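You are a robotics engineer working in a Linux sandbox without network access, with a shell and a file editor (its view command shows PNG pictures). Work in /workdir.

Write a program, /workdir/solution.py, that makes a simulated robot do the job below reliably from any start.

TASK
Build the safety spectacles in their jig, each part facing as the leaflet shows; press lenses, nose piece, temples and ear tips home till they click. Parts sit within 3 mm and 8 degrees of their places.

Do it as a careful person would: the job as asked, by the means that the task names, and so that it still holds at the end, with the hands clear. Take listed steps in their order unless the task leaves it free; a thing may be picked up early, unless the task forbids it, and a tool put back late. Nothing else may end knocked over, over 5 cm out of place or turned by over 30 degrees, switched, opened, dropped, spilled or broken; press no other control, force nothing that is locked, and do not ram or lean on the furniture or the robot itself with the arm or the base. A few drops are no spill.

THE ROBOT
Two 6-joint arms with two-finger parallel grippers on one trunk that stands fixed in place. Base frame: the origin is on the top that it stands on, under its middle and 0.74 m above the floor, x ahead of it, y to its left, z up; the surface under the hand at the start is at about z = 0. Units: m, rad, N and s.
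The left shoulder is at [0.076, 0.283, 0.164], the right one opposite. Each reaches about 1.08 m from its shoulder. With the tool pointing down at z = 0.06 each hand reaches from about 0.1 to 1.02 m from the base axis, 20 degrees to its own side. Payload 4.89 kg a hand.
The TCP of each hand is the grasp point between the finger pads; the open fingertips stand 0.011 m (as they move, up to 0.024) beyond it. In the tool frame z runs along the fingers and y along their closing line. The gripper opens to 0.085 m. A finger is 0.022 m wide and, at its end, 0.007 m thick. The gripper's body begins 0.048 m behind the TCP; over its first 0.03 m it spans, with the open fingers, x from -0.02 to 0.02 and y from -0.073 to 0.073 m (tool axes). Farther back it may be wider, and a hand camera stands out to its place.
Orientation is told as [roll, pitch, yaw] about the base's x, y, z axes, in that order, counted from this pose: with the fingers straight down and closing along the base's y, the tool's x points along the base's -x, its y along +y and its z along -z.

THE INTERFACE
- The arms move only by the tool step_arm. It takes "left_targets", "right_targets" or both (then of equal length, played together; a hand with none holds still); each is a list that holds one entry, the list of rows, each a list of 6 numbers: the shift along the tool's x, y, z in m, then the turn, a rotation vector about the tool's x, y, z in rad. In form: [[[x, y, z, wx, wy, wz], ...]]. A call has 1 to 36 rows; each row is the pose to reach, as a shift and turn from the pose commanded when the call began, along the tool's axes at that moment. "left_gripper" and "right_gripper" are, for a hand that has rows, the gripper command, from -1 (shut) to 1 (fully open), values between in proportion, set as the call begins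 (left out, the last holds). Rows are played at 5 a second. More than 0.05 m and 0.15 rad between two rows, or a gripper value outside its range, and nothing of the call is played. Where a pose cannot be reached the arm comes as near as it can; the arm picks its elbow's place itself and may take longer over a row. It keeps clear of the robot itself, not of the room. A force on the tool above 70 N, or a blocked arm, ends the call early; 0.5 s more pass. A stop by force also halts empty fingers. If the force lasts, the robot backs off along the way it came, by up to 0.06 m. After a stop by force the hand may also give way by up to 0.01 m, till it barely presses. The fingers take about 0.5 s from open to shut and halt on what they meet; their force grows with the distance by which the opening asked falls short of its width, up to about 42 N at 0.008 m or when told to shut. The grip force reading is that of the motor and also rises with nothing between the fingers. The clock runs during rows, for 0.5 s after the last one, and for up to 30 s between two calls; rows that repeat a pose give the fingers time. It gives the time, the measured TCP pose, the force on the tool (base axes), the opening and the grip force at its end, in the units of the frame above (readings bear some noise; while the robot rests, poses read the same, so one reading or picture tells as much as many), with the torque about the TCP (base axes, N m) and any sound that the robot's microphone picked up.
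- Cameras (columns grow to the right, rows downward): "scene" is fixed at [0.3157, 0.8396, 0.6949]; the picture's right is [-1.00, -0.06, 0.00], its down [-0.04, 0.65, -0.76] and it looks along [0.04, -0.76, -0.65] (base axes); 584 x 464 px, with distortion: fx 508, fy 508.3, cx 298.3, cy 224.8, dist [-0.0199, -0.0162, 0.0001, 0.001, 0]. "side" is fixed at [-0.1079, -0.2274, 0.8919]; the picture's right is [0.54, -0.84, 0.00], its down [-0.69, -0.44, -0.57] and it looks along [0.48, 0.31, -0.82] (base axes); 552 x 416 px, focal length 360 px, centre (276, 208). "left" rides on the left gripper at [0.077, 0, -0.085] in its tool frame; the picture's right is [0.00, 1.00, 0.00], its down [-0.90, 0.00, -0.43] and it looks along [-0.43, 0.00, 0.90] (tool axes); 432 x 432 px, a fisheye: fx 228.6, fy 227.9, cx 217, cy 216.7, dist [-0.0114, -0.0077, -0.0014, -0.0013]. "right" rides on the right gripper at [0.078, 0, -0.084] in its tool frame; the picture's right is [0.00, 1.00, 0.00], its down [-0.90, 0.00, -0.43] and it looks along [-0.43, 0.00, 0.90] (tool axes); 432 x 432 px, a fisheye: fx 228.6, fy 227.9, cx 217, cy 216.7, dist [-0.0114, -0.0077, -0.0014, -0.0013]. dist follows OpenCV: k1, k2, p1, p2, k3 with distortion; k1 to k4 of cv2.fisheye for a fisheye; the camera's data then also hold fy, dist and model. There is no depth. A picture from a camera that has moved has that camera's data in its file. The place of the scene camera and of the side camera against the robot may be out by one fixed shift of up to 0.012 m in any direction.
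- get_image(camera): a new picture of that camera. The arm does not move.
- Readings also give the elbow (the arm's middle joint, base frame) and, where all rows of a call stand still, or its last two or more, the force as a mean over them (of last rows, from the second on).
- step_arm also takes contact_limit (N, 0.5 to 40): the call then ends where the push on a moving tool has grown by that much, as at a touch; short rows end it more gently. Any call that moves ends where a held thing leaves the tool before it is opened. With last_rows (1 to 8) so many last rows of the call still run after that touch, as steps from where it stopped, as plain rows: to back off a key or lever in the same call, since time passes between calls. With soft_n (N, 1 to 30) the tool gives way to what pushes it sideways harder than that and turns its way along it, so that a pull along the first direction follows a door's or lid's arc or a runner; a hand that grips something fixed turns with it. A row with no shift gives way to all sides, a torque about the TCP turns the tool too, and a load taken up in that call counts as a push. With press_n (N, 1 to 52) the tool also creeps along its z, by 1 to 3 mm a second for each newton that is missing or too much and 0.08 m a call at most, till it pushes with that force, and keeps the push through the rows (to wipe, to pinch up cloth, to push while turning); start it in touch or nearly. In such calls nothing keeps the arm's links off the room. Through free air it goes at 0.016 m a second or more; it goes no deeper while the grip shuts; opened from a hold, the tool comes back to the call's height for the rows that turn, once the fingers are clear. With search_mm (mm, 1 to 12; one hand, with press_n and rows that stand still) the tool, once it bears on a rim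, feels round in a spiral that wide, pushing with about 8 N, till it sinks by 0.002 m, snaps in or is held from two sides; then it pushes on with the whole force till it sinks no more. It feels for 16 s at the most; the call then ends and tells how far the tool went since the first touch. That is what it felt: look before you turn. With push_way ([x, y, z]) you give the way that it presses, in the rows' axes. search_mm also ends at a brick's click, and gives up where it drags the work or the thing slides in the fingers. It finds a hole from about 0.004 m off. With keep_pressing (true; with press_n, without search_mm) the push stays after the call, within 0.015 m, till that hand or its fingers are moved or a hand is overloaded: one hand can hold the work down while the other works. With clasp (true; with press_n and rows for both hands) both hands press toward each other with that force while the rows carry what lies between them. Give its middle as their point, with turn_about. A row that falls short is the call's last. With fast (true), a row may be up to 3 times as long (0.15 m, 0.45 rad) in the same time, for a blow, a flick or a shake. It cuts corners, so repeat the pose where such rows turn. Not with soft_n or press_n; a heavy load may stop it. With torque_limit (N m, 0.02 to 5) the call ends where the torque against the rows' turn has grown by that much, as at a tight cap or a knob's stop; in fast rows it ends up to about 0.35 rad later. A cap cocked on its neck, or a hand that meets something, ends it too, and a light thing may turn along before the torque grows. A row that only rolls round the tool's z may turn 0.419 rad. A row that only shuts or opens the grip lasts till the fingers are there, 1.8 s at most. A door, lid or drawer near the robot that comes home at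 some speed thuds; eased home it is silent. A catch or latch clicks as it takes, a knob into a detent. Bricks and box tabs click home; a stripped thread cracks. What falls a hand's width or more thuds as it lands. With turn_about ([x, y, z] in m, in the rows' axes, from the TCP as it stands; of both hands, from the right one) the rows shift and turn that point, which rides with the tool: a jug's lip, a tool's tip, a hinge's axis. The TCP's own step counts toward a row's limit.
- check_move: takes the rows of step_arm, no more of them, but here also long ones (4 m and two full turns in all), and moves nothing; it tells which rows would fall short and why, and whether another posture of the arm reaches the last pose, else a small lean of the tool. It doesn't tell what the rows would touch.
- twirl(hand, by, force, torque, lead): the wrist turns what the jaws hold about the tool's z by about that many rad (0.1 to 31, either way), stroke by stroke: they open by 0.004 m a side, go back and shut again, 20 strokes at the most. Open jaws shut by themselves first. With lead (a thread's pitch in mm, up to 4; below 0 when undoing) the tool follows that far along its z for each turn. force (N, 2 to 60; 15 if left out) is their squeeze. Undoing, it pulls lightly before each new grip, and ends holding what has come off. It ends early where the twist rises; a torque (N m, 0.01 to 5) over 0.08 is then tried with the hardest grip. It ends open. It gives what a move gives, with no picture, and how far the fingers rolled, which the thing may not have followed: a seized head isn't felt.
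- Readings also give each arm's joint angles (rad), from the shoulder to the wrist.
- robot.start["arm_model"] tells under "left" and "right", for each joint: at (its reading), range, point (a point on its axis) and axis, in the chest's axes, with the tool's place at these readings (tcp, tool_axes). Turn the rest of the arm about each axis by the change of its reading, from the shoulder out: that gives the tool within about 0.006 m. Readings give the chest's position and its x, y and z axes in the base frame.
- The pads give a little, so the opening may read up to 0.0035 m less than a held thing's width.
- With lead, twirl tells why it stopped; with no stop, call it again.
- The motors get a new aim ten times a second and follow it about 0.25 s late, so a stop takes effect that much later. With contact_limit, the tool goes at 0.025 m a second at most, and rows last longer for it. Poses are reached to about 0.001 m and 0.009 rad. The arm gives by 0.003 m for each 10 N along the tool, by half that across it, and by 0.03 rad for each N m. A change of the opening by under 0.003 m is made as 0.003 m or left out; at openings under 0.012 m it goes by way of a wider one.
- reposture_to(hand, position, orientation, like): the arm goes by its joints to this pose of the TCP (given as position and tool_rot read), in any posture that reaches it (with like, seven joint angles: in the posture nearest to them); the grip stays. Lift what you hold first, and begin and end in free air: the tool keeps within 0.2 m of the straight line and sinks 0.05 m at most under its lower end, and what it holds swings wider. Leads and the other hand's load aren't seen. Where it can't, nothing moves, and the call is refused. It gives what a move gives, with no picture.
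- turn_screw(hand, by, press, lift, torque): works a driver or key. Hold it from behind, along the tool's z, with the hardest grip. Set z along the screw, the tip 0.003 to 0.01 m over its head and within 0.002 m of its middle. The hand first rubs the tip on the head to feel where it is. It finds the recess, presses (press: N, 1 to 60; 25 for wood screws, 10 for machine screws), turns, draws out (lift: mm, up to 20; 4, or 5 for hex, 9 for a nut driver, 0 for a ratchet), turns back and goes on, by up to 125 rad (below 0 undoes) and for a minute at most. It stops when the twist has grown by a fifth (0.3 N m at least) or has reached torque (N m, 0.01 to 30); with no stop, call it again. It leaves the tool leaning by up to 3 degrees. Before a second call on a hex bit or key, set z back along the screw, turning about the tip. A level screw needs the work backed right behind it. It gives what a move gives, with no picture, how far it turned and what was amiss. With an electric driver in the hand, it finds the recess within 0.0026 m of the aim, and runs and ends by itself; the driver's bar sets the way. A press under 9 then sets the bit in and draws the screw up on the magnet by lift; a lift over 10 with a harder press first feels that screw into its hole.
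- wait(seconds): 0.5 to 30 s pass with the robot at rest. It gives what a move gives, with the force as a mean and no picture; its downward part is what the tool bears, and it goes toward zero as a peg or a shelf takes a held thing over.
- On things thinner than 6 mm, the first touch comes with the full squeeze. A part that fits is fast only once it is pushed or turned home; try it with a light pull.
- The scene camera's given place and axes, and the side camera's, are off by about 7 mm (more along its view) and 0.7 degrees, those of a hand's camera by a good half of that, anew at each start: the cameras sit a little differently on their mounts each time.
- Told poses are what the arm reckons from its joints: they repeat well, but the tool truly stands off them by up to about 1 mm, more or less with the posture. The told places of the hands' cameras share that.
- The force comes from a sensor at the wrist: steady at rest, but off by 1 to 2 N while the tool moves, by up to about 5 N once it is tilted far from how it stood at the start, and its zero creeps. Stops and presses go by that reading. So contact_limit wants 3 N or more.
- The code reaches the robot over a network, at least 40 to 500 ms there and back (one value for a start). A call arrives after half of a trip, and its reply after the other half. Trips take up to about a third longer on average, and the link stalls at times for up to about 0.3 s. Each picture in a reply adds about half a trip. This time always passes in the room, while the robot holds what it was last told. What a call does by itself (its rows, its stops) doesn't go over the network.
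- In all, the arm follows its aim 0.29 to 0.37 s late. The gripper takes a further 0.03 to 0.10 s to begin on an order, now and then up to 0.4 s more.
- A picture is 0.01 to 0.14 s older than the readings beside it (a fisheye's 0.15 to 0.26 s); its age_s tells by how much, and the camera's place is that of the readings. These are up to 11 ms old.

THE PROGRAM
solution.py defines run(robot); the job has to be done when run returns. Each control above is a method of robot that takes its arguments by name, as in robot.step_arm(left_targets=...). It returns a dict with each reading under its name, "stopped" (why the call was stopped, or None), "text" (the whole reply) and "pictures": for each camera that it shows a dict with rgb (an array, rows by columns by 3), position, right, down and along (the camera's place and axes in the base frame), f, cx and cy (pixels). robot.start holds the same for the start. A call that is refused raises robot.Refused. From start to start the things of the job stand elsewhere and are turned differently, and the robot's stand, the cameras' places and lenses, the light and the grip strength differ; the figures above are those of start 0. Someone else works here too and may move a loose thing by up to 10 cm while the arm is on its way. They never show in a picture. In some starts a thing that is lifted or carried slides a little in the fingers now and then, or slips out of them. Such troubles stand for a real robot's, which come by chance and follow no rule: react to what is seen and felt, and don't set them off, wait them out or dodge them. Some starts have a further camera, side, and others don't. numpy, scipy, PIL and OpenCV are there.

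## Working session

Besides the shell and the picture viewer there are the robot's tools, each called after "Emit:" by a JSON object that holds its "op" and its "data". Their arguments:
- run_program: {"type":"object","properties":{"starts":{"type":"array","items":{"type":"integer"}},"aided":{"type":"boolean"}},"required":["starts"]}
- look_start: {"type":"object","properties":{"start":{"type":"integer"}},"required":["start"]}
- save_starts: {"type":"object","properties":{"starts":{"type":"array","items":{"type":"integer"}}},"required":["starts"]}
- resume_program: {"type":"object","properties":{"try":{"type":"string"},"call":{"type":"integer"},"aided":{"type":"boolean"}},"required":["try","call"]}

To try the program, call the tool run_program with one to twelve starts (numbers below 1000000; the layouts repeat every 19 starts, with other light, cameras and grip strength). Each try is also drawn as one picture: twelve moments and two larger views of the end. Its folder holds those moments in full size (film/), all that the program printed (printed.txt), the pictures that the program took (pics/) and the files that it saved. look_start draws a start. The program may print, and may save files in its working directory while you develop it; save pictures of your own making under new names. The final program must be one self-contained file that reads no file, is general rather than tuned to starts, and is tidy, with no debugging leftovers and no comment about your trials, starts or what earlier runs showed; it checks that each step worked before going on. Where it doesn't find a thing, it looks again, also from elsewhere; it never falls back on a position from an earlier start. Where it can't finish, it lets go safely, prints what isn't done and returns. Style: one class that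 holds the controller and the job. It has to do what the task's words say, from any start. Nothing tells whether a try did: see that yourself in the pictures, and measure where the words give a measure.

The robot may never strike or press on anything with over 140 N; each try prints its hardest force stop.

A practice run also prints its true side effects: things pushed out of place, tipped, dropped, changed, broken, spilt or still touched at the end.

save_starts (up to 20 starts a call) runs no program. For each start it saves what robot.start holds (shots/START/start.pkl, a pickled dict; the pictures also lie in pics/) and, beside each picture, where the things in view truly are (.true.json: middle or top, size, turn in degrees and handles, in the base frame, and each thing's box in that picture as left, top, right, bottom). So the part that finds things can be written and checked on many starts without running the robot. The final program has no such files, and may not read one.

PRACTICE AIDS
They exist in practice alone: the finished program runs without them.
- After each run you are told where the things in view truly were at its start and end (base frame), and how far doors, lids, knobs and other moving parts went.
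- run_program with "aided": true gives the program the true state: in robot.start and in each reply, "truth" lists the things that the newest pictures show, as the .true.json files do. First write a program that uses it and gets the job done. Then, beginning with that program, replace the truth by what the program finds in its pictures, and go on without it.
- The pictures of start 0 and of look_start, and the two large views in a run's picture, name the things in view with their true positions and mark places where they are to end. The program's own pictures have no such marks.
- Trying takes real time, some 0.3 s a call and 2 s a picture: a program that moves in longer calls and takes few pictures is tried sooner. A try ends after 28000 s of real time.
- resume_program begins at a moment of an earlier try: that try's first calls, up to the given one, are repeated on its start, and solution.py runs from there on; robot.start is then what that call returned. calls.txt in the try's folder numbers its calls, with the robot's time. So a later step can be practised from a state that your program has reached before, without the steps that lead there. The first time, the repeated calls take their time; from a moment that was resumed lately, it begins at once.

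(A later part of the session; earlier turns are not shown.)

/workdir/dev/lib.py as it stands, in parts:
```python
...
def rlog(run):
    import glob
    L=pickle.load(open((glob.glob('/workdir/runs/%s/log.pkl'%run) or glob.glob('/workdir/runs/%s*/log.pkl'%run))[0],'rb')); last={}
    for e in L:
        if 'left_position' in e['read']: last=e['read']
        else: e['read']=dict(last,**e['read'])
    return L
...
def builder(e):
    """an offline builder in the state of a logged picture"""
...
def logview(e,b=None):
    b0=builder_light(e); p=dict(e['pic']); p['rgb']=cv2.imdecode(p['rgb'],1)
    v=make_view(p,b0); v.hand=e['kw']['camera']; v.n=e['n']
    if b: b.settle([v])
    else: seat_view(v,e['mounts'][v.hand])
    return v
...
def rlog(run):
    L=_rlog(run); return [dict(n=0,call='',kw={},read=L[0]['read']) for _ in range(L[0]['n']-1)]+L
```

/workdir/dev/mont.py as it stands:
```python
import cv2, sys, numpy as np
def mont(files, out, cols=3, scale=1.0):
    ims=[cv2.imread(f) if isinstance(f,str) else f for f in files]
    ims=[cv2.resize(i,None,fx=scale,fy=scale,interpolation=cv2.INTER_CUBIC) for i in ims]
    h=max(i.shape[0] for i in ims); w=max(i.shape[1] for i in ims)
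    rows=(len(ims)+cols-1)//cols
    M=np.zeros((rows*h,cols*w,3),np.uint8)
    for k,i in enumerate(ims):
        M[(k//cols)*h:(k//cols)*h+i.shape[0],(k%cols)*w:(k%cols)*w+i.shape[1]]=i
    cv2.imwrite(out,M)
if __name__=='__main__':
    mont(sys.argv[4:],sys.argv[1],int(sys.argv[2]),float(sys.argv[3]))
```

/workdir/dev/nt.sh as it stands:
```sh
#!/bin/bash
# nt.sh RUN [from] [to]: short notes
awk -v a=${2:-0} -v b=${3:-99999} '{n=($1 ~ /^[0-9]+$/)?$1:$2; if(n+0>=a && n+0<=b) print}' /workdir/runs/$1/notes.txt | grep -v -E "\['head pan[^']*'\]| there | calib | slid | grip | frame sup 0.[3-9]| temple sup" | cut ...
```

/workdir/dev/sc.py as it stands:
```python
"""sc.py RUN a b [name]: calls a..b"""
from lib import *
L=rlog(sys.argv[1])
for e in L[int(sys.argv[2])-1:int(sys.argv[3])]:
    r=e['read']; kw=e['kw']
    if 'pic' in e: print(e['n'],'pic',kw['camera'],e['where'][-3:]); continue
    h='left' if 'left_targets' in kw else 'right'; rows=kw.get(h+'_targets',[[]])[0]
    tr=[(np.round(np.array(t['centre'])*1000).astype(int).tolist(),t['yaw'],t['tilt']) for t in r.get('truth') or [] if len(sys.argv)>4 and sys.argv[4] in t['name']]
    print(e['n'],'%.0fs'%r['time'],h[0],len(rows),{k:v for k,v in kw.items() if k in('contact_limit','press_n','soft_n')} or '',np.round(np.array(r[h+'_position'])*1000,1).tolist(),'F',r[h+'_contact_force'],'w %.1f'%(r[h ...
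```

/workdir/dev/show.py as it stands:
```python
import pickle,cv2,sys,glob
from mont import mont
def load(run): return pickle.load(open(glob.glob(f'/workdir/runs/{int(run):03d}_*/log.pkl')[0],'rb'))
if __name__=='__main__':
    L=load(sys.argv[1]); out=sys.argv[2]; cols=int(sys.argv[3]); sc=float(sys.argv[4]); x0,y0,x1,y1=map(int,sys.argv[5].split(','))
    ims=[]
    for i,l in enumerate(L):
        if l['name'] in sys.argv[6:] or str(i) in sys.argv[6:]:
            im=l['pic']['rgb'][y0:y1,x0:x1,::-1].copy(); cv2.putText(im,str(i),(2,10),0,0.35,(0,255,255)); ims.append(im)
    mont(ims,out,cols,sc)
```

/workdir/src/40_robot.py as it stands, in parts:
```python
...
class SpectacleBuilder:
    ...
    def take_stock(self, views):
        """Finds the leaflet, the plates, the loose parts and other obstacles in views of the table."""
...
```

Emit:
{"op": "run_program", "data": {"starts": [4,5,7,9,14,15,16,17,18,10,13,22], "aided": true}}

```text
start 4: the program ran to its end; ended at 1293 s after 646 calls; force stops 1, the hardest at 70 N; side effects: none; picture: runs/027_start4/film.png
truly, at the start (base frame, m): side shield middle [0.174, 0.228, 0.005], turned 139.0 degrees; side shield middle [0.266, -0.138, 0.017], turned 1.0 degrees; nose piece middle [0.42, 0.379, 0.006], turned 163.0 degrees; safety lens middle [0.259, 0.379, 0.025], turned -94.0 degrees; safety frame temple middle [0.131, -0.114, 0.066], turned -67.0 degrees; ear tip middle [0.173, -0.227, 0.034], turned -67.0 degrees; safety lens middle [0.252, 0.289, 0.025], turned -94.0 degrees; safety frame temple middle [0.197, -0.086, 0.066], turned -67.0 degrees; ear tip middle [0.239, -0.199, 0.034], turned -67.0 degrees; leaflet middle [0.532, 0.065, 0.133], turned -96.0 degrees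; sealed screw box middle [0.57, 0.624, 0.105], turned -86.0 degrees; safety frame bench lamp switch middle [0.637, 0.753, 0.341], turned to 20.0 degrees (shut 0.0, open 20.0); sealed screw box middle [0.57, 0.63, 0.035], turned -93.0 degrees; safety frame front middle [0.2, 0.1, 0.03], turned -90.0 degrees; steel test ball middle [0.194, 0.492, 0.012], turned -75.0 degrees; lens rest middle [0.226, 0.336, 0.011], turned -94.0 degrees
truly, at the end (base frame, m): side shield middle [0.197, 0.167, 0.051], turned -93.0 degrees; side shield middle [0.198, 0.033, 0.051], turned -90.0 degrees; nose piece middle [0.201, 0.1, 0.035], turned -90.0 degrees; safety lens middle [0.2, 0.133, 0.031], turned -89.0 degrees; safety frame temple middle [0.208, 0.167, 0.088], turned -90.0 degrees; ear tip middle [0.206, 0.034, 0.157], turned -90.0 degrees; safety lens middle [0.2, 0.067, 0.031], turned -90.0 degrees; safety frame temple middle [0.21, 0.034, 0.088], turned -90.0 degrees; ear tip middle [0.205, 0.167, 0.157], turned -90.0 degrees; safety frame bench lamp switch middle [0.637, 0.753, 0.341], turned to 20.0 degrees (shut 0.0, open 20.0); sealed poly bag box middle [0.58, -0.42, 0.035], turned -93.0 degrees; sealed screw box middle [0.57, 0.624, 0.105], turned -86.0 degrees
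truly, parts that move: safety frame bench lamp switch turns from 0 (shut) to 20 (open) degrees: 20 at the start, 20 to 20 on the way, 20 at the end
lens: no clear way for the right hand
the spectacles are built
END built 9 calls 646 sim 1292 real 1586 cpu 166 moved497 moved546

start 5: the program ran to its end; ended at 1341 s after 653 calls; force stops 0; side effects: wj front tipped; wj front was pushed out of place; picture: runs/027_start5/film.png
truly, at the start (base frame, m): side shield middle [0.103, 0.067, 0.017], turned -160.0 degrees; side shield middle [0.272, 0.107, 0.005], turned 146.0 degrees; nose piece middle [0.316, 0.162, 0.006], turned -111.0 degrees; safety lens middle [0.235, 0.313, 0.025], turned -106.0 degrees; safety frame temple middle [0.142, -0.194, 0.066], turned -59.0 degrees; ear tip middle [0.197, -0.301, 0.034], turned -59.0 degrees; safety lens middle [0.21, 0.226, 0.025], turned -106.0 degrees; safety frame temple middle [0.204, -0.158, 0.066], turned -59.0 degrees; ear tip middle [0.259, -0.264, 0.034], turned -59.0 degrees; sealed screw box middle [0.57, 0.574, 0.105], turned -86.0 degrees; sealed screw box middle [0.57, 0.58, 0.035], turned -93.0 degrees; leaflet middle [0.501, -0.025, 0.133], turned -93.0 degrees; sealed poly bag box middle [0.58, -0.47, 0.035], turned -93.0 degrees
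truly, at the end (base frame, m): side shield middle [0.281, -0.016, 0.022], turned -87.0 degrees; side shield middle [0.274, 0.117, 0.022], turned -87.0 degrees; nose piece middle [0.26, 0.049, 0.02], turned -87.0 degrees; safety lens middle [0.257, 0.016, 0.02], turned -87.0 degrees; safety frame temple middle [0.31, 0.118, 0.01], turned -87.0 degrees; ear tip middle [0.384, -0.012, 0.012], turned -87.0 degrees; safety lens middle [0.254, 0.082, 0.02], turned -87.0 degrees; safety frame temple middle [0.316, -0.015, 0.01], turned -87.0 degrees; ear tip middle [0.378, 0.121, 0.012], turned -87.0 degrees; safety frame bench lamp switch middle [0.637, 0.703, 0.341], turned to 20.0 degrees (shut 0.0, open 20.0); sealed screw box middle [0.57, 0.574, 0.105], turned -86.0 degrees; sealed poly bag box middle [0.58, -0.47, 0.035], turned -93.0 degrees; sealed screw box middle [0.57, 0.58, 0.035], turned -93.0 degrees
truly, parts that move: safety frame bench lamp switch turns from 0 (shut) to 20 (open) degrees: 20 at the start, 20 to 20 on the way, 20 at the end
ear tip: the rows must be a list of 1 to 36 entries
the spectacles are built
END built 9 calls 652 sim 1341 real 1743 cpu 173 moved406 moved454 moved618 moved618 moved618 moved618

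start 7: the program ran to its end; ended at 1153 s after 581 calls; force stops 0; side effects: none; picture: runs/027_start7/film.png
truly, at the start (base frame, m): side shield middle [0.414, -0.177, 0.017], turned 6.0 degrees; side shield middle [0.401, 0.03, 0.017], turned 31.0 degrees; nose piece middle [0.175, 0.252, 0.011], turned 147.0 degrees; safety lens middle [0.299, 0.359, 0.025], turned -109.0 degrees; safety frame temple middle [0.274, -0.082, 0.066], turned -104.0 degrees; ear tip middle [0.239, -0.197, 0.034], turned -104.0 degrees; safety lens middle [0.27, 0.274, 0.025], turned -109.0 degrees; safety frame temple middle [0.344, -0.099, 0.066], turned -104.0 degrees; ear tip middle [0.308, -0.214, 0.034], turned -104.0 degrees; leaflet middle [0.555, 0.092, 0.133], turned -89.0 degrees; steel test ball middle [0.404, 0.345, 0.012], turned -78.0 degrees; odds tin middle [0.404, 0.345, 0.009], turned -78.0 degrees; sealed screw box middle [0.67, 0.624, 0.105], turned -86.0 degrees; temple holder middle [0.291, -0.148, 0.015], turned -104.0 degrees; sealed poly bag box middle [0.68, -0.42, 0.035], turned -93.0 degrees; safety frame front middle [0.3, 0.1, 0.03], turned -90.0 degrees
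truly, at the end (base frame, m): side shield middle [0.298, 0.033, 0.051], turned -90.0 degrees; side shield middle [0.298, 0.167, 0.051], turned -92.0 degrees; nose piece middle [0.301, 0.1, 0.035], turned -90.0 degrees; safety lens middle [0.3, 0.133, 0.031], turned -90.0 degrees; safety frame temple middle [0.309, 0.166, 0.088], turned -90.0 degrees; ear tip middle [0.306, 0.166, 0.157], turned -90.0 degrees; safety lens middle [0.301, 0.067, 0.031], turned -90.0 degrees; safety frame temple middle [0.31, 0.033, 0.088], turned -90.0 degrees; ear tip middle [0.306, 0.033, 0.157], turned -90.0 degrees; steel test ball middle [0.404, 0.345, 0.012], turned -78.0 degrees; odds tin middle [0.404, 0.345, 0.009], turned -78.0 degrees; sealed screw box middle [0.67, 0.624, 0.105], turned -86.0 degrees; sealed poly bag box middle [0.68, -0.42, 0.035], turned -93.0 degrees
truly, parts that move: safety frame bench lamp switch turns from 0 (shut) to 20 (open) degrees: 20 at the start, 20 to 20 on the way, 20 at the end
the spectacles are built
END built 9 calls 581 sim 1152 real 1432 cpu 128 moved171 moved437 moved485

start 9: the program did not end by itself; ended at 144 s after 93 calls; force stops 0; side effects: none; picture: runs/027_start9/film.png
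truly, at the start (base frame, m): side shield middle [0.383, 0.103, 0.017], turned 71.0 degrees; side shield middle [0.216, -0.307, 0.029], turned 111.0 degrees; nose piece middle [0.375, -0.101, 0.006], turned 78.0 degrees; safety lens middle [0.334, 0.267, 0.025], turned -86.0 degrees; safety frame temple middle [0.182, -0.225, 0.066], turned -52.0 degrees; ear tip middle [0.251, -0.323, 0.034], turned -52.0 degrees; safety lens middle [0.34, 0.177, 0.025], turned -86.0 degrees; safety frame temple middle [0.238, -0.181, 0.066], turned -52.0 degrees; ear tip middle [0.308, -0.279, 0.034], turned -52.0 degrees; leaflet middle [0.596, 0.0, 0.133], turned -88.0 degrees; sealed poly bag box middle [0.68, -0.52, 0.035], turned -93.0 degrees; safety frame front middle [0.3, 0.0, 0.03], turned -90.0 degrees; lens rest middle [0.307, 0.22, 0.011], turned -86.0 degrees
truly, at the end (base frame, m): side shield middle [0.383, 0.103, 0.017], turned 71.0 degrees; side shield middle [0.216, -0.307, 0.029], turned 111.0 degrees; nose piece middle [0.375, -0.101, 0.006], turned 78.0 degrees; safety lens middle [0.334, 0.267, 0.025], turned -86.0 degrees; safety frame temple middle [0.182, -0.225, 0.066], turned -52.0 degrees; ear tip middle [0.251, -0.323, 0.034], turned -52.0 degrees; safety lens middle [0.34, 0.177, 0.025], turned -86.0 degrees; safety frame temple middle [0.238, -0.181, 0.066], turned -52.0 degrees; ear tip middle [0.308, -0.279, 0.034], turned -52.0 degrees; safety frame front middle [0.3, 0.0, 0.03], turned -90.0 degrees; lens rest middle [0.307, 0.22, 0.011], turned -86.0 degrees; temple holder middle [0.245, -0.252, 0.015], turned -52.0 degrees; leaflet middle [0.596, 0.0, 0.133], turned -88.0 degrees; steel test ball middle [0.32, 0.39, 0.012], turned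 -76.0 degrees; odds tin middle [0.32, 0.39, 0.009], turned -76.0 degrees
truly, parts that move: safety frame bench lamp switch turns from 0 (shut) to 20 (open) degrees: 20 at the start, 20 to 20 on the way, 20 at the end
lens: the left camera does not see the frame clearly

start 14: the program ran to its end; ended at 961 s after 550 calls; force stops 0; side effects: none; picture: runs/027_start14/film.png
truly, at the start (base frame, m): side shield middle [0.391, -0.069, 0.017], turned 180.0 degrees; side shield middle [0.384, 0.009, 0.017], turned 75.0 degrees; nose piece middle [0.386, 0.077, 0.006], turned -142.0 degrees; safety lens middle [0.27, 0.272, 0.025], turned -70.0 degrees; safety frame temple middle [0.224, -0.172, 0.066], turned -106.0 degrees; ear tip middle [0.184, -0.286, 0.034], turned -106.0 degrees; safety lens middle [0.301, 0.188, 0.025], turned -70.0 degrees; safety frame temple middle [0.293, -0.193, 0.066], turned -106.0 degrees; ear tip middle [0.254, -0.306, 0.034], turned -106.0 degrees; sealed poly bag box middle [0.68, -0.52, 0.035], turned -93.0 degrees; leaflet middle [0.6, -0.013, 0.133], turned -90.0 degrees; sealed screw box middle [0.67, 0.524, 0.105], turned -86.0 degrees; sealed screw box middle [0.67, 0.53, 0.035], turned -93.0 degrees
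truly, at the end (base frame, m): side shield middle [0.298, -0.067, 0.051], turned -89.0 degrees; side shield middle [0.298, 0.066, 0.051], turned -90.0 degrees; nose piece middle [0.301, 0.0, 0.035], turned -90.0 degrees; safety lens middle [0.3, -0.033, 0.031], turned -90.0 degrees; safety frame temple middle [0.309, 0.066, 0.088], turned -90.0 degrees; ear tip middle [0.306, 0.066, 0.157], turned -90.0 degrees; safety lens middle [0.3, 0.033, 0.031], turned -90.0 degrees; safety frame temple middle [0.31, -0.067, 0.088], turned -89.0 degrees; ear tip middle [0.306, -0.067, 0.157], turned -89.0 degrees; sealed screw box middle [0.67, 0.524, 0.105], turned -86.0 degrees; steel test ball middle [0.283, 0.412, 0.012], turned -54.0 degrees
truly, parts that move: safety frame bench lamp switch turns from 0 (shut) to 20 (open) degrees: 20 at the start, 20 to 20 on the way, 20 at the end
the spectacles are built
END built 9 calls 550 sim 960 real 1294 cpu 115 moved396 moved396 moved396 moved445

start 15: the program ran to its end; ended at 847 s after 451 calls; force stops 0; side effects: none; picture: runs/027_start15/film.png
truly, at the start (base frame, m): side shield middle [0.45, -0.097, 0.017], turned -69.0 degrees; side shield middle [0.359, -0.003, 0.017], turned -162.0 degrees; nose piece middle [0.431, 0.096, 0.006], turned 29.0 degrees; safety lens middle [0.259, 0.267, 0.025], turned -67.0 degrees; safety frame temple middle [0.186, -0.173, 0.066], turned -116.0 degrees; ear tip middle [0.127, -0.277, 0.034], turned -116.0 degrees; safety lens middle [0.295, 0.184, 0.025], turned -67.0 degrees; safety frame temple middle [0.251, -0.205, 0.066], turned -116.0 degrees; ear tip middle [0.192, -0.309, 0.034], turned -116.0 degrees; leaflet middle [0.637,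 -0.02, 0.133], turned -91.0 degrees; sealed poly bag box middle [0.68, -0.52, 0.035], turned -93.0 degrees; safety frame front middle [0.3, 0.0, 0.03], turned -90.0 degrees; lens rest middle [0.249, 0.214, 0.011], turned -67.0 degrees; sealed screw box middle [0.67, 0.524, 0.105], turned -86.0 degrees; steel test ball middle [0.273, 0.373, 0.012], turned -73.0 degrees; odds tin middle [0.273, 0.373, 0.009], turned -73.0 degrees
truly, at the end (base frame, m): side shield middle [0.298, -0.067, 0.051], turned -90.0 degrees; side shield middle [0.298, 0.066, 0.051], turned -90.0 degrees; nose piece middle [0.301, -0.001, 0.035], turned -90.0 degrees; safety lens middle [0.3, -0.034, 0.031], turned -90.0 degrees; safety frame temple middle [0.309, 0.066, 0.088], turned -90.0 degrees; ear tip middle [0.306, 0.066, 0.157], turned -89.0 degrees; safety lens middle [0.3, 0.032, 0.031], turned -90.0 degrees; safety frame temple middle [0.31, -0.067, 0.088], turned -90.0 degrees; ear tip middle [0.306, -0.067, 0.157], turned -90.0 degrees; sealed screw box middle [0.67, 0.524, 0.105], turned -86.0 degrees
truly, parts that move: safety frame bench lamp switch turns from 0 (shut) to 20 (open) degrees: 20 at the start, 20 to 20 on the way, 20 at the end
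the spectacles are built
END built 9 calls 451 sim 846 real 1155 cpu 109 moved310 moved359

start 16: the program ran to its end; ended at 917 s after 515 calls; force stops 0; side effects: none; picture: runs/027_start16/film.png
truly, at the start (base frame, m): side shield middle [0.208, -0.242, 0.017], turned -43.0 degrees; side shield middle [0.283, -0.266, 0.017], turned -38.0 degrees; nose piece middle [0.135, 0.118, 0.006], turned 177.0 degrees; safety lens middle [0.323, 0.381, 0.025], turned -75.0 degrees; safety frame temple middle [0.293, -0.067, 0.066], turned -78.0 degrees; ear tip middle [0.312, -0.186, 0.034], turned -78.0 degrees; safety lens middle [0.346, 0.294, 0.025], turned -75.0 degrees; safety frame temple middle [0.364, -0.052, 0.066], turned -78.0 degrees; ear tip middle [0.383, -0.171, 0.034], turned -78.0 degrees; leaflet middle [0.599, 0.206, 0.133], turned -88.0 degrees; sealed poly bag box middle [0.68, -0.42, 0.035], turned -93.0 degrees; sealed screw box middle [0.67, 0.624, 0.105], turned -86.0 degrees; sealed screw box middle [0.67, 0.63, 0.035], turned -93.0 degrees; lens rest middle [0.306, 0.33, 0.011], turned -75.0 degrees
truly, at the end (base frame, m): side shield middle [0.297, 0.166, 0.051], turned -88.0 degrees; side shield middle [0.299, 0.033, 0.051], turned -90.0 degrees; nose piece middle [0.301, 0.1, 0.035], turned -89.0 degrees; safety lens middle [0.3, 0.133, 0.031], turned -89.0 degrees; safety frame temple middle [0.31, 0.033, 0.088], turned -90.0 degrees; ear tip middle [0.306, 0.033, 0.157], turned -90.0 degrees; safety lens middle [0.301, 0.067, 0.031], turned -89.0 degrees; safety frame temple middle [0.308, 0.166, 0.088], turned -88.0 degrees; ear tip middle [0.304, 0.166, 0.157], turned -89.0 degrees; leaflet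 middle [0.599, 0.206, 0.133], turned -88.0 degrees; sealed screw box middle [0.67, 0.624, 0.105], turned -86.0 degrees; sealed poly bag box middle [0.68, -0.42, 0.035], turned -93.0 degrees
the spectacles are built
END built 9 calls 515 sim 917 real 1240 cpu 113 moved370 moved420

start 17: the program ran to its end; ended at 909 s after 470 calls; force stops 0; side effects: none; picture: runs/027_start17/film.png
truly, at the start (base frame, m): side shield middle [0.361, -0.193, 0.017], turned 144.0 degrees; side shield middle [0.317, 0.109, 0.017], turned -166.0 degrees; nose piece middle [0.376, -0.034, 0.006], turned 39.0 degrees; safety lens middle [0.182, 0.275, 0.025], turned -65.0 degrees; safety frame temple middle [0.227, -0.193, 0.066], turned -104.0 degrees; ear tip middle [0.191, -0.308, 0.034], turned -104.0 degrees; safety lens middle [0.22, 0.194, 0.025], turned -65.0 degrees; safety frame temple middle [0.297, -0.211, 0.066], turned -104.0 degrees; ear tip middle [0.261, -0.326, 0.034], turned -104.0 degrees; leaflet middle [0.567, 0.016, 0.133], turned -77.0 degrees; sealed poly bag box middle [0.63, -0.52, 0.035], turned -93.0 degrees; safety frame front middle [0.25, 0.0, 0.03], turned -90.0 degrees
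truly, at the end (base frame, m): side shield middle [0.247, -0.066, 0.051], turned -92.0 degrees; side shield middle [0.248, 0.067, 0.051], turned -92.0 degrees; nose piece middle [0.251, 0.0, 0.035], turned -90.0 degrees; safety lens middle [0.25, -0.033, 0.031], turned -91.0 degrees; safety frame temple middle [0.258, -0.067, 0.088], turned -91.0 degrees; ear tip middle [0.256, 0.066, 0.157], turned -90.0 degrees; safety lens middle [0.25, 0.033, 0.031], turned -91.0 degrees; safety frame temple middle [0.26, 0.066, 0.088], turned -91.0 degrees; ear tip middle [0.255, -0.067, 0.157], turned -90.0 degrees; sealed screw box middle [0.62, 0.524, 0.105], turned -86.0 degrees; sealed poly bag box middle [0.63, -0.52, 0.035], turned -93.0 degrees; sealed screw box middle [0.62, 0.53, 0.035], turned -93.0 degrees
truly, parts that move: safety frame bench lamp switch turns from 0 (shut) to 20 (open) degrees: 20 at the start, 20 to 20 on the way, 20 at the end
the spectacles are built
END built 9 calls 470 sim 909 real 1200 cpu 119 moved326 moved374

start 18: the program ran to its end; ended at 768 s after 446 calls; force stops 0; side effects: none; picture: runs/027_start18/film.png
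truly, at the start (base frame, m): side shield middle [0.396, -0.222, 0.029], turned 4.0 degrees; side shield middle [0.225, -0.152, 0.017], turned -38.0 degrees; nose piece middle [0.401, -0.019, 0.006], turned 43.0 degrees; safety lens middle [0.243, 0.259, 0.025], turned -101.0 degrees; safety frame temple middle [0.307, -0.194, 0.066], turned -81.0 degrees; ear tip middle [0.319, -0.314, 0.034], turned -81.0 degrees; safety lens middle [0.226, 0.171, 0.025], turned -101.0 degrees; safety frame temple middle [0.378, -0.183, 0.066], turned -81.0 degrees; ear tip middle [0.39, -0.303, 0.034], turned -81.0 degrees; leaflet middle [0.597, 0.097, 0.133], turned -100.0 degrees; safety frame front middle [0.3, 0.0, 0.03], turned -90.0 degrees; temple holder middle [0.348, -0.249, 0.015], turned -81.0 degrees; steel test ball middle [0.399, 0.315, 0.012], turned -118.0 degrees; odds tin middle [0.399, 0.315, 0.009], turned -118.0 degrees; lens rest middle [0.205, 0.221, 0.011], turned -101.0 degrees; sealed poly bag box middle [0.68, -0.52, 0.035], turned -93.0 degrees
truly, at the end (base frame, m): side shield middle [0.298, -0.066, 0.051], turned -92.0 degrees; side shield middle [0.297, 0.066, 0.051], turned -87.0 degrees; nose piece middle [0.301, 0.0, 0.035], turned -90.0 degrees; safety lens middle [0.3, 0.033, 0.031], turned -90.0 degrees; safety frame temple middle [0.309, -0.066, 0.088], turned -90.0 degrees; ear tip middle [0.306, -0.066, 0.157], turned -90.0 degrees; safety lens middle [0.3, -0.033, 0.031], turned -90.0 degrees; safety frame temple middle [0.309, 0.067, 0.088], turned -90.0 degrees; ear tip middle [0.305, 0.067, 0.157], turned -89.0 degrees; sealed screw box middle [0.67, 0.524, 0.105], turned -86.0 degrees; steel test ball middle [0.399, 0.315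, 0.012], turned -118.0 degrees; odds tin middle [0.399, 0.315, 0.009], turned -118.0 degrees
truly, parts that move: safety frame bench lamp switch turns from 0 (shut) to 20 (open) degrees: 20 at the start, 20 to 20 on the way, 20 at the end
the spectacles are built
END built 9 calls 446 sim 768 real 1124 cpu 110 moved314 moved359

start 10: the program ran to its end; ended at 909 s after 536 calls; force stops 0; side effects: none; picture: runs/027_start10/film.png
truly, at the start (base frame, m): side shield middle [0.333, -0.306, 0.017], turned 104.0 degrees; side shield middle [0.308, -0.073, 0.009], turned -93.0 degrees; nose piece middle [0.215, -0.006, 0.006], turned -7.0 degrees; safety lens middle [0.352, 0.311, 0.025], turned -91.0 degrees; safety frame temple middle [0.341, -0.113, 0.066], turned -91.0 degrees; ear tip middle [0.332, -0.233, 0.034], turned -91.0 degrees; safety lens middle [0.35, 0.221, 0.025], turned -91.0 degrees; safety frame temple middle [0.412, -0.115, 0.066], turned -91.0 degrees; ear tip middle [0.404, -0.234, 0.034], turned -91.0 degrees; leaflet middle [0.587, 0.034, 0.133], turned -88.0 degrees; sealed poly bag box middle [0.68, -0.47, 0.035], turned -93.0 degrees; safety frame front middle [0.3, 0.05, 0.03], turned -90.0 degrees; lens rest middle [0.321, 0.267, 0.011], turned -91.0 degrees; temple holder middle [0.372, -0.174, 0.015], turned -91.0 degrees
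truly, at the end (base frame, m): side shield middle [0.297, -0.016, 0.051], turned -91.0 degrees; side shield middle [0.298, 0.117, 0.051], turned -90.0 degrees; nose piece middle [0.301, 0.05, 0.035], turned -90.0 degrees; safety lens middle [0.3, 0.083, 0.031], turned -91.0 degrees; safety frame temple middle [0.308, -0.016, 0.088], turned -91.0 degrees; ear tip middle [0.305, -0.016, 0.157], turned -90.0 degrees; safety lens middle [0.3, 0.017, 0.031], turned -91.0 degrees; safety frame temple middle [0.309, 0.117, 0.088], turned -91.0 degrees; ear tip middle [0.306, 0.117, 0.157], turned -91.0 degrees; sealed screw box middle [0.67, 0.574, 0.105], turned -86.0 degrees; safety frame bench lamp switch middle [0.737, 0.703, 0.341], turned to 20.0 degrees (shut 0.0, open 20.0); steel test ball middle [0.364, 0.408, 0.012], turned -75.0 degrees; odds tin middle [0.364, 0.408, 0.009], turned -75.0 degrees; sealed poly bag box middle [0.68, -0.47, 0.035], turned -93.0 degrees
truly, parts that move: safety frame bench lamp switch turns from 0 (shut) to 20 (open) degrees: 20 at the start, 20 to 20 on the way, 20 at the end
the spectacles are built
END built 9 calls 536 sim 909 real 1218 cpu 127 moved390 moved440

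start 13: the program ran to its end; ended at 820 s after 458 calls; force stops 1, the hardest at 70 N; side effects: none; picture: runs/027_start13/film.png
truly, at the start (base frame, m): side shield middle [0.216, -0.1, 0.029], turned -48.0 degrees; side shield middle [0.425, -0.059, 0.017], turned 38.0 degrees; nose piece middle [0.187, 0.104, 0.006], turned 134.0 degrees; safety lens middle [0.349, 0.348, 0.025], turned -95.0 degrees; safety frame temple middle [0.213, -0.047, 0.066], turned -124.0 degrees; ear tip middle [0.141, -0.143, 0.034], turned -124.0 degrees; safety lens middle [0.341, 0.258, 0.025], turned -95.0 degrees; safety frame temple middle [0.273, -0.087, 0.066], turned -124.0 degrees; ear tip middle [0.201, -0.183, 0.034], turned -124.0 degrees; leaflet middle [0.61, 0.066, 0.133], turned -88.0 degrees; sealed poly bag box middle [0.68, -0.42, 0.035], turned -93.0 degrees; lens rest middle [0.315, 0.305, 0.011], turned -95.0 degrees; safety frame front middle [0.3, 0.1, 0.03], turned -90.0 degrees; temple holder middle [0.207, -0.115, 0.015], turned -124.0 degrees; steel test ball middle [0.338, 0.492, 0.012], turned -64.0 degrees; odds tin middle [0.338, 0.492, 0.009], turned -64.0 degrees
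truly, at the end (base frame, m): side shield middle [0.298, 0.033, 0.051], turned -89.0 degrees; side shield middle [0.297, 0.166, 0.051], turned -87.0 degrees; nose piece middle [0.301, 0.1, 0.035], turned -90.0 degrees; safety lens middle [0.3, 0.133, 0.031], turned -90.0 degrees; safety frame temple middle [0.309, 0.167, 0.088], turned -89.0 degrees; ear tip middle [0.305, 0.167, 0.157], turned -90.0 degrees; safety lens middle [0.301, 0.067, 0.031], turned -90.0 degrees; safety frame temple middle [0.31, 0.034, 0.088], turned -90.0 degrees; ear tip middle [0.306, 0.034, 0.157], turned -90.0 degrees; sealed screw box middle [0.67, 0.624, 0.105], turned -86.0 degrees; sealed poly bag box middle [0.68, -0.42, 0.035], turned -93.0 degrees; steel test ball middle [0.338, 0.492, 0.012], turned -64.0 degrees; odds tin middle [0.338, 0.492, 0.009], turned -64.0 degrees
truly, parts that move: safety frame bench lamp switch turns from 0 (shut) to 20 (open) degrees: 20 at the start, 20 to 20 on the way, 20 at the end
the spectacles are built
END built 9 calls 458 sim 820 real 1112 cpu 114 slid171 moved318 moved367

start 22: the program ran to its end; ended at 1111 s after 656 calls; force stops 0; side effects: none; picture: runs/027_start22/film.png
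truly, at the start (base frame, m): side shield middle [0.228, -0.349, 0.017], turned -124.0 degrees; side shield middle [0.396, -0.042, 0.017], turned -8.0 degrees; nose piece middle [0.196, 0.031, 0.006], turned 82.0 degrees; safety lens middle [0.224, 0.247, 0.025], turned -74.0 degrees; safety frame temple middle [0.346, -0.159, 0.066], turned -88.0 degrees; ear tip middle [0.345, -0.28, 0.034], turned -88.0 degrees; safety lens middle [0.249, 0.161, 0.025], turned -74.0 degrees; safety frame temple middle [0.418, -0.157, 0.066], turned -88.0 degrees; ear tip middle [0.416, -0.277, 0.034], turned -88.0 degrees; leaflet middle [0.619, 0.064, 0.133], turned -93.0 degrees; sealed poly bag box middle [0.68, -0.52, 0.035], turned -93.0 degrees; temple holder middle [0.382, -0.218, 0.015], turned -88.0 degrees; safety frame front middle [0.3, 0.0, 0.03], turned -90.0 degrees
truly, at the end (base frame, m): side shield middle [0.299, -0.067, 0.051], turned -90.0 degrees; side shield middle [0.297, 0.066, 0.051], turned -90.0 degrees; nose piece middle [0.301, -0.001, 0.035], turned -89.0 degrees; safety lens middle [0.3, 0.032, 0.031], turned -89.0 degrees; safety frame temple middle [0.31, -0.067, 0.088], turned -90.0 degrees; ear tip middle [0.306, -0.067, 0.157], turned -89.0 degrees; safety lens middle [0.3, -0.034, 0.031], turned -89.0 degrees; safety frame temple middle [0.308, 0.066, 0.088], turned -90.0 degrees; ear tip middle [0.305, 0.066, 0.157], turned -90.0 degrees; sealed screw box middle [0.67, 0.524, 0.105], turned -86.0 degrees; steel test ball middle [0.366, 0.384, 0.012], turned -118.0 degrees; odds tin middle [0.366, 0.384, 0.009], turned -118.0 degrees
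truly, parts that move: safety frame bench lamp switch turns from 0 (shut) to 20 (open) degrees: 20 at the start, 20 to 20 on the way, 20 at the end
nose piece: the nose piece did not click
the spectacles are built
END built 9 calls 656 sim 1110 real 1440 cpu 132 moved213 moved506 moved553
```

```bash
cd /workdir/dev; ls ../runs/027_start9; cat ../runs/027_start9/printed.txt | tail -5; cut -c1-200 ../runs/027_start9/notes.txt; tail -5 ../runs/027_start9/calls.txt | cut -c1-200; echo; ./nt.sh 027_start5 560 700
```

```text
calls.txt
film
film.png
notes.txt
pics
printed.txt
solution.py
lens: the left camera does not see the frame clearly
  31 calib sup 0.09 n 176 moved [-5.7, -0.2, 0.0, 0.0, 0.0, -303.0]  
  31 trouble #### the left camera does not see the frame clearly 
  61 calib sup 0.53 n 821 moved [0.8, 0.9, 0.0, 0.0, 0.0, -1.3]  
  61 calib sup 0.75 n 863 moved [1.8, -1.4, 0.0, 0.0, 0.0, 2.5]  
61 stock lens 0.82 [-0.2, -0.9, -2.4] y-2 t2 | lens 0.81 [0.5, -0.5, -1.0] y178 t4 | ear  0.92 [-0.2, -0.6, -0.6] y0 t0 | ear  0.92 [0.3, -1.5, -0.4] y0 t0 | nose 0.38 [1.7, -2.1, 3.0] y-92 t71 | temp
  75 calib sup 0.77 n 3616 moved [0.2, -1.0, 0.0, 0.0, 0.0, 0.2]  
  93 calib sup 0.74 n 3151 moved [-1.1, -0.2, 0.0, 0.0, 0.0, 2.8]  
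89 136.5 s get_image
90 136.7 s check_move
91 141.4 s step_arm
92 144.2 s step_arm
93 144.3 s get_image

 560 plan ear tip right lean 0/0 w 9.0 open 23 cost -1.3 score 1.05  err [0.7, 1.0, -0.7] y-1 t0 
  571 held sup 0.90 n 93 moved [-0.4, 0.5, -0.1, -0.1, 0.1, -0.4] err [0.3, 0.2, 0.5] y0 t-1 
  573 peck u 0.0 v 0.0 height 5.5 
  574 press push 20.8 sunk -5.0 snap
 598 plan ear tip left lean 0/0 w 9.0 open 23 cost -1.1 score 1.06  err [-0.7, -0.4, -0.7] y0 t0 
  610 held sup 0.73 n 25 moved [-0.1, 0.4, 0.0, -0.2, 0.1, 0.1] err [-0.3, -0.1, -0.3] y0 t0 
  612 peck u 0.0 v 0.0 height 10.8 
  614 press push 35.4 sunk -1.5 
   MOVED 618 side shield by 25 to [211, -27, 70]
   MOVED 618 side shield by 18 to [212, 105, 54]
   MOVED 618 nose piece by 23 to [217, 37, 46]
   MOVED 618 safety lens by 25 to [216, 4, 46]
   MOVED 618 safety lens by 22 to [217, 70, 39]
   MOVED 618 safety frame temple by 12 to [218, 110, 92]
   MOVED 618 safety frame temple by 22 to [217, -22, 108]
   MOVED 618 safety frame front by 24 to [217, 37, 41]
   MOVED 620 side shield by 13 to [210, -29, 83]
   MOVED 620 side shield by 12 to [211, 103, 66]
   MOVED 620 nose piece by 13 to [216, 35, 59]
   MOVED 620 safety lens by 13 to [215, 2, 59]
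   MOVED 620 safety lens by 12 to [216, 68, 51]
   MOVED 620 safety frame temple by 12 to [217, 108, 104]
   MOVED 620 safety frame temple by 13 to [216, -24, 121]
   MOVED 620 safety frame front by 13 to [216, 35, 54]
   ? 626 right hand would fall short: row 21, 22, 23, 24, 25 (row 21: the arm would meet the robot's body; short by 0.009 m and 0.052 rad; another posture of the arm reac
   ? 627 right hand would fall short: row 23, 24, 25, 26, 27, 28 (row 23: the arm would meet the robot's body; short by 0.004 m and 0.017 rad; another posture of the arm 
   ? 628 right hand would fall short: row 25, 26, 27, 28, 29, 30, 31 (row 25: the arm would meet the robot's body; short by 0.01 m and 0.052 rad; another posture of the a
   ? 629 right hand would fall short: row 29, 30, 31, 32, 33, 34 (row 29: the arm would meet the robot's body; short by 0.027 m and 0.209 rad; another posture of the arm 
   ? 630 right hand would fall short: row 27, 28, 29, 30, 31, 32 (row 27: the arm would meet the robot's body; short by 0.027 m and 0.209 rad; another posture of the arm 
   ? 631 right hand would fall short: row 21, 22, 23, 24, 25 (row 21: the arm would meet the robot's body; short by 0.011 m and 0.087 rad; another posture of the arm reac
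  635 watch sup 0.00 n 0 moved [-2.8, -0.1, 4.0, -2.9, 279.2, 3.3] err [6.4, -0.0, 6.2] y1 t8 
  641 frame sup 0.28 n 268 moved [8.4, -5.9, -0.5, 6.8, -6.8, 24.6]  
  641 held sup 0.53 n 76 moved [-0.0, -0.4, 0.1, 0.7, 0.2, 0.1] err [2.2, -0.3, 1.2] y1 t-7 
   MOVED 642 side shield by 27 to [219, -26, 58]
   MOVED 642 side shield by 13 to [215, 107, 53]
   MOVED 642 nose piece by 20 to [222, 41, 40]
   MOVED 642 safety lens by 24 to [223, 7, 37]
   MOVED 642 safety lens by 17 to [221, 73, 35]
   MOVED 642 safety frame temple by 10 to [221, 109, 91]
   MOVED 642 safety frame temple by 26 to [226, -24, 96]
   MOVED 642 safety frame front by 20 to [222, 40, 35]
   MOVED 643 side shield by 5 to [218, -22, 54]
   MOVED 643 side shield by 4 to [214, 111, 53]
   MOVED 643 nose piece by 4 to [221, 45, 38]
   MOVED 643 safety lens by 5 to [222, 12, 34]
   MOVED 643 safety lens by 4 to [220, 77, 34]
   MOVED 643 safety frame temple by 4 to [225, -22, 92]
   MOVED 643 safety frame front by 4 to [221, 44, 33]
  643 peck u 0.0 v 0.0 height 10.1 
   MOVED 644 side shield by 5 to [211, 110, 57]
   MOVED 644 safety lens by 3 to [218, 78, 37]
   MOVED 644 safety frame temple by 5 to [218, 109, 95]
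  644 press push 16.8 sunk -6.2 snap
   ! 648 ['heard: thud']
   MOVED 648 side shield by 70 to [281, -16, 22]
   MOVED 648 side shield by 72 to [274, 117, 22]
   MOVED 648 nose piece by 45 to [260, 49, 20]
   MOVED 648 safety lens by 38 to [257, 16, 20]
   MOVED 648 safety lens by 40 to [254, 82, 20]
   MOVED 648 safety frame temple by 125 to [310, 118, 10]
   MOVED 648 safety frame temple by 121 to [316, -15, 10]
   MOVED 648 ear tip by 225 to [384, -12, 12]
   MOVED 648 ear tip by 228 to [378, 121, 12]
   MOVED 648 safety frame front by 38 to [255, 49, 20]
```

```bash
cd /workdir/dev; grep -h -E " watch " ../runs/027_*/notes.txt | cut -c1-130 | head -50; for s in 4 7 13 22; do echo == $s; grep -E "####|SLID|!|MOVED" ../runs/027_start$s/notes.txt | grep -v "head pan" | cut -c1-170; done
```

```text
  98 watch sup 0.96 n 74 moved [0.3, -0.6, -0.3, -11.0, 0.2, 0.3] err [0.1, -0.6, -0.8] y0 t0 
  192 watch sup 0.85 n 64 moved [0.5, -0.2, -1.0, -0.1, -1.1, 0.3] err [0.3, -0.3, -0.6] y0 t0 
  247 watch sup 0.96 n 152 moved [2.0, -1.0, -0.0, -3.5, -4.9, 0.3] err [1.9, -0.6, -0.5] y0 t0 
  378 watch sup 0.62 n 89 moved [0.3, -0.2, -1.4, 0.1, -3.3, -0.0] err [1.2, -0.8, -1.8] y1 t0 
  485 watch sup 0.54 n 69 moved [-0.9, -0.3, -0.5, -1.3, 136.0, 0.6] err [3.6, -0.7, -0.2] y1 t8 
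  100 watch sup 0.92 n 72 moved [0.2, 0.6, 0.0, -15.6, -0.0, 0.2] err [-0.4, 0.4, -1.1] y-1 t1 
  193 watch sup 0.75 n 61 moved [0.3, -0.1, -1.5, -0.2, 2.3, 0.1] err [0.3, 0.7, -1.1] y-1 t-1 
  255 watch sup 0.85 n 133 moved [2.0, 0.4, -0.1, 2.1, -25.9, -0.0] err [1.3, 0.5, -0.4] y0 t1 
  285 watch sup 0.88 n 131 moved [-0.9, 0.2, 0.1, 1.7, 3.7, -0.2] err [0.6, 0.9, -0.2] y0 t-1 
  384 watch sup 0.77 n 61 moved [2.7, 0.4, -0.3, 0.2, -2.0, -0.0] err [1.7, 0.5, -1.0] y0 t-1 
  497 watch sup 0.88 n 34 moved [1.5, 0.1, 0.4, 0.7, -47.6, 0.1] err [0.3, 0.1, -0.4] y-1 t1 
  92 watch sup 0.96 n 73 moved [0.4, -0.2, -0.5, -20.5, 0.3, 0.3] err [0.3, -1.5, -0.6] y0 t1 
  190 watch sup 0.90 n 68 moved [-1.1, -0.2, -0.6, -0.2, 7.8, 0.2] err [0.2, 0.4, -0.8] y0 t-4 
  253 watch sup 0.93 n 156 moved [1.7, -1.2, 0.1, -3.6, -5.9, -0.2] err [2.0, -1.0, -0.4] y0 t0 
  359 watch sup 0.62 n 89 moved [2.4, -0.4, 0.1, -0.1, 13.3, -0.1] err [1.6, -0.9, -0.4] y0 t1 
  465 watch sup 0.66 n 44 moved [-0.2, 0.1, -0.0, 0.0, -10.8, -0.1] err [0.6, -0.0, 0.2] y1 t0 
  99 watch sup 0.97 n 70 moved [-0.5, 1.3, -0.3, 4.5, 0.8, 0.1] err [-0.6, 0.5, -0.2] y0 t0 
  196 watch sup 0.58 n 69 moved [-0.6, -0.1, -1.6, 0.1, -115.6, -0.3] err [-0.7, -0.6, -2.2] y0 t5 
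  396 watch sup 0.90 n 158 moved [1.4, 0.5, -0.8, 0.3, -23.3, 0.3] err [-1.3, -0.2, -1.1] y0 t0 
  494 watch sup 0.68 n 65 moved [0.2, 0.2, -0.9, 0.3, 13.4, 0.3] err [1.2, 0.0, -0.5] y0 t1 
  604 watch sup 0.87 n 37 moved [1.2, 0.1, -1.1, 0.5, -51.1, 0.1] err [-1.7, -0.0, -1.7] y0 t3 
  101 watch sup 0.97 n 73 moved [-0.3, 1.3, 0.1, 8.0, 0.1, 0.2] err [-0.7, -0.2, 0.1] y0 t-1 
  285 watch sup 0.72 n 54 moved [0.5, -0.4, 0.0, -0.2, -47.3, 0.4] err [0.5, -0.7, -0.8] y0 t0 
  348 watch sup 0.97 n 180 moved [1.2, -0.4, 0.7, -2.3, -6.2, -0.1] err [-0.6, -0.4, -0.1] y0 t1 
  485 watch sup 0.63 n 81 moved [1.4, -0.2, -1.2, -0.6, 16.1, -0.1] err [0.6, 0.2, -2.3] y0 t1 
  591 watch sup 0.57 n 38 moved [3.8, 0.1, 0.7, 3.7, -295.1, 1.5] err [-3.0, -0.1, -2.6] y1 t17 
  93 watch sup 0.97 n 29 moved [0.1, 1.2, -0.9, 5.9, -0.1, -0.0] err [0.1, 0.4, -1.0] y180 t0 
  198 watch sup 0.71 n 35 moved [1.2, 0.1, 0.1, -0.0, -33.2, -0.1] err [2.2, -0.1, -0.2] y0 t1 
  259 watch sup 0.90 n 165 moved [0.0, -0.3, -0.4, -0.0, -17.2, -0.2] err [-0.2, -0.7, -0.7] y0 t1 
  394 watch sup 0.69 n 76 moved [1.1, -0.3, 0.4, 0.1, 27.4, -0.0] err [1.9, -0.4, -0.2] y0 t2 
  635 watch sup 0.00 n 0 moved [-2.8, -0.1, 4.0, -2.9, 279.2, 3.3] err [6.4, -0.0, 6.2] y1 t8 
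  95 watch sup 0.86 n 84 moved [0.2, -1.1, 0.3, 31.7, 0.3, 0.0] err [0.2, -0.8, -0.1] y0 t1 
  264 watch sup 0.78 n 66 moved [-0.4, -0.2, -1.0, 0.4, -48.7, 0.1] err [0.4, 0.0, -1.4] y1 t1 
  318 watch sup 0.93 n 156 moved [1.0, -0.6, -1.1, -3.4, -17.2, -0.3] err [0.5, -0.4, -1.0] y0 t1 
  425 watch sup 0.62 n 92 moved [1.1, -0.4, -0.7, -0.2, 56.8, 0.3] err [2.9, -0.4, -0.4] y0 t3 
  531 watch sup 0.84 n 39 moved [1.4, 0.0, 3.3, -2.1, 163.9, 0.1] err [5.4, 0.8, 4.1] y1 t9 
== 4
  104 trouble #### no clear way for the right hand 
   ! 246 ['stopped in row 2 (right hand): the force on the tool passed its limit at 70 N (the readings are from after the stop); the commanded pose is ']
   MOVED 497 side shield by 39 to [197, 167, 51]
   MOVED 546 side shield by 38 to [198, 33, 51]
== 7
   MOVED 171 nose piece by 56 to [217, 214, 8]
   MOVED 437 side shield by 44 to [297, 167, 51]
   MOVED 485 side shield by 39 to [299, 33, 51]
== 13
   ! 104 ['stopped in row 3 (left hand): the force on the tool passed its limit at 70 N (the readings are from after the stop); the commanded pose is n']
   SLID 171 nose piece [3.6, -0.2, -0.6] y0 t0 w 13.5
   MOVED 318 side shield by 44 to [297, 167, 51]
   MOVED 367 side shield by 40 to [297, 34, 51]
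== 22
   MOVED 213 nose piece by 14 to [287, -1, 33]
  259 trouble #### the nose piece did not click 
   MOVED 506 side shield by 40 to [297, 66, 51]
   MOVED 553 side shield by 43 to [298, -67, 51]
```

```bash
cd /workdir/dev; dmesg 2>/dev/null | tail -5; cat /sys/fs/cgroup/memory.events /sys/fs/cgroup/memory.max /sys/fs/cgroup/memory.peak 2>/dev/null; free -m; python sc.py 027_start5 609 618 "ear tip" | cut -c1-220; ./nt.sh 027_start4 90 125;  ./nt.sh 027_start22 180 262; ./nt.sh 027_start7 150 265
```

```text
               total        used        free      shared  buff/cache   available
Mem:            3984         297        3734          13         153        3687
Swap:              0           0           0
609 1259s l 16  [212.0, -16.5, 207.3] F [0.4, 0.2, 0.5] w 9.2   [([206, -16, 198], -90.0, 0), ([205, 117, 157], -90.0, 0)]
610 pic left ['_line_up', 'line_up', 'look']
611 1262s l 8 {'contact_limit': 4} [207.5, -16.8, 183.3] F [0.8, -0.2, 0.6] w 9.2   [([203, -16, 173], -90.0, 10), ([205, 117, 157], -90.0, 0)]
612 1265s l 17 {'contact_limit': 4} [207.4, -16.9, 175.8] F [0.5, 0.5, 0.3] w 9.2 stopped in row 11 (left hand): the force  [([203, -16, 165], -90.0, 9), ([205, 117, 157], -90.0, 0)]
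613 1268s l 9  [208.3, -18.6, 174.5] F [-0.2, 1.0, 28.8] w 9.2   [([204, -18, 164], -90.0, 9), ([205, 115, 158], -90.0, 1)]
614 1270s l 3  [208.5, -18.6, 174.3] F [-0.6, 0.6, 35.7] w 9.2   [([204, -18, 164], -90.0, 9), ([205, 115, 158], -89.0, 1)]
615 1271s l 2  [207.7, -17.6, 174.1] F [-0.1, 0.3, 15.4] w 9.2   [([203, -17, 164], -90.0, 8), ([205, 116, 157], -90.0, 0)]
616 1272s l 2  [207.8, -17.1, 174.1] F [0.2, -0.6, 7.7] w 9.2   [([203, -17, 164], -90.0, 8), ([205, 116, 157], -90.0, 0)]
617 1274s l 2  [207.8, -16.5, 174.1] F [0.4, -1.4, 3.3] w 9.2   [([203, -16, 164], -90.0, 8), ([205, 117, 157], -90.0, 0)]
618 1277s l 9  [207.7, -16.1, 193.3] F [0.2, 0.0, -0.5] w 9.2   [([203, -16, 183], -90.0, 8), ([205, 118, 159], -91.0, 10)]
  101 watch sup 0.97 n 73 moved [-0.3, 1.3, 0.1, 8.0, 0.1, 0.2] err [-0.7, -0.2, 0.1] y0 t-1 
  104 trouble #### no clear way for the right hand 
  196 watch sup 0.58 n 69 moved [-0.6, -0.1, -1.6, 0.1, -115.6, -0.3] err [-0.7, -0.6, -2.2] y0 t5 
  202 held sup 0.75 n 106 moved [0.5, 0.4, 0.4, 0.3, 1.6, -0.4] err [-0.3, -0.4, -2.6] y0 t-7 
  204 peck u 0.0 v 0.0 height 4.5 
  206 peck u 1.4 v 0.0 height 4.4 
  208 peck u -1.4 v 0.0 height 4.6 
  210 peck u 0.0 v 1.2 height 4.6 
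  212 peck u 0.0 v -1.2 height 4.2 
   MOVED 213 nose piece by 14 to [287, -1, 33]
  225 press push 51.4 sunk -2.1 
  239 press push 52.5 sunk -2.4 
  253 press push 53.1 sunk -2.0 
  259 trouble #### the nose piece did not click 
  159 press push 41.4 sunk -1.4 snap
   MOVED 171 nose piece by 56 to [217, 214, 8]
 184 plan nose piece right lean 30/60 w 26.7 open 41 cost 5.5 score 0.93 VIA TABLE err [0.5, -0.2, -0.0] y0 t1 
 213 plan nose piece right lean 45/45 w 26.7 open 41 cost 3.1 score 0.93 VIA TABLE err [0.9, 0.1, 0.0] y0 t0 
 246 plan nose piece left lean 14/0 w 12.4 open 26 cost -1.2 score 0.88  err [0.7, -0.3, 0.6] y0 t0 
  264 watch sup 0.78 n 66 moved [-0.4, -0.2, -1.0, 0.4, -48.7, 0.1] err [0.4, 0.0, -1.4] y1 t1 
```

```bash
cd /workdir/dev; export OMP_NUM_THREADS=1 OPENBLAS_NUM_THREADS=1; python - <<'E'
from lib import *
import resource,tracemalloc
def rss(): return resource.getrusage(resource.RUSAGE_SELF).ru_maxrss//1024
print('import',rss())
L=rlog('027_start10'); print('log',rss())
P=[e for e in L if 'pic' in e][:16]; b=builder(P[-1]); V=[logview(e,b) for e in P]; print('views',rss(),sum(m.nbytes for m in V[0].maps.values())//1024, [ (k,m.dtype) for k,m in V[0].maps.items() if m.dtype!=np.float32])
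tracemalloc.start()
import lib
def wrap(name):
    f=getattr(lib,name)
    def g(*a,**k):
        tracemalloc.reset_peak(); c=tracemalloc.get_traced_memory()[0]; r=f(*a,**k); p=(tracemalloc.get_traced_memory()[1]-c)>>20
        if p>25: print('  ',name,p,'MB')
        return r
    setattr(lib,name,g)
for n in ('lumps','recognise','find_clutter','find_plate','find_leaflet'): wrap(n)
b.take_stock(V); print('stock',rss())
for n in range(96,106):
    e=rlog('027_start4')[n-1]; print(n,e['call'],e.get('where'),np.round(np.array(e['read']['right_position'])*1000),np.round(np.array(e['read']['left_position'])*1000))
E
ls ../runs/027_start9/pics | tail -3; grep -c . ../runs/027_start9/calls.txt
```

```text
import 83
log 102
views 287 8019 []
   lumps 51 MB
   recognise 40 MB
   recognise 54 MB
   recognise 51 MB
   recognise 26 MB
   recognise 30 MB
   recognise 26 MB
   lumps 125 MB
   recognise 35 MB
   recognise 53 MB
   recognise 29 MB
   recognise 35 MB
   recognise 29 MB
   lumps 51 MB
   recognise 34 MB
   lumps 100 MB
   lumps 120 MB
   recognise 29 MB
   recognise 30 MB
stock 443
96 step_arm None [199. 132.  87.] [377. 119. 315.]
97 step_arm None [198. 132.  87.] [283. 133. 157.]
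98 get_image ['insert', '_line_up', 'watch', 'look_round', 'look'] [198. 132.  87.] [283. 133. 157.]
99 check_move None [198. 132.  87.] [283. 133. 157.]
100 step_arm None [199. 132.  87.] [250. 222. 215.]
101 get_image ['insert', '_line_up', 'watch', 'look_round', 'look'] [199. 132.  87.] [250. 222. 215.]
102 check_move None [199. 132.  87.] [250. 222. 215.]
103 step_arm None [199. 132.  87.] [456. 389. 420.]
104 step_arm None [199. 132.  87.] [469. 400. 420.]
105 check_move None [199. 132.  87.] [469. 400. 420.]
105_left.png
110_left.json
110_left.png
93
```

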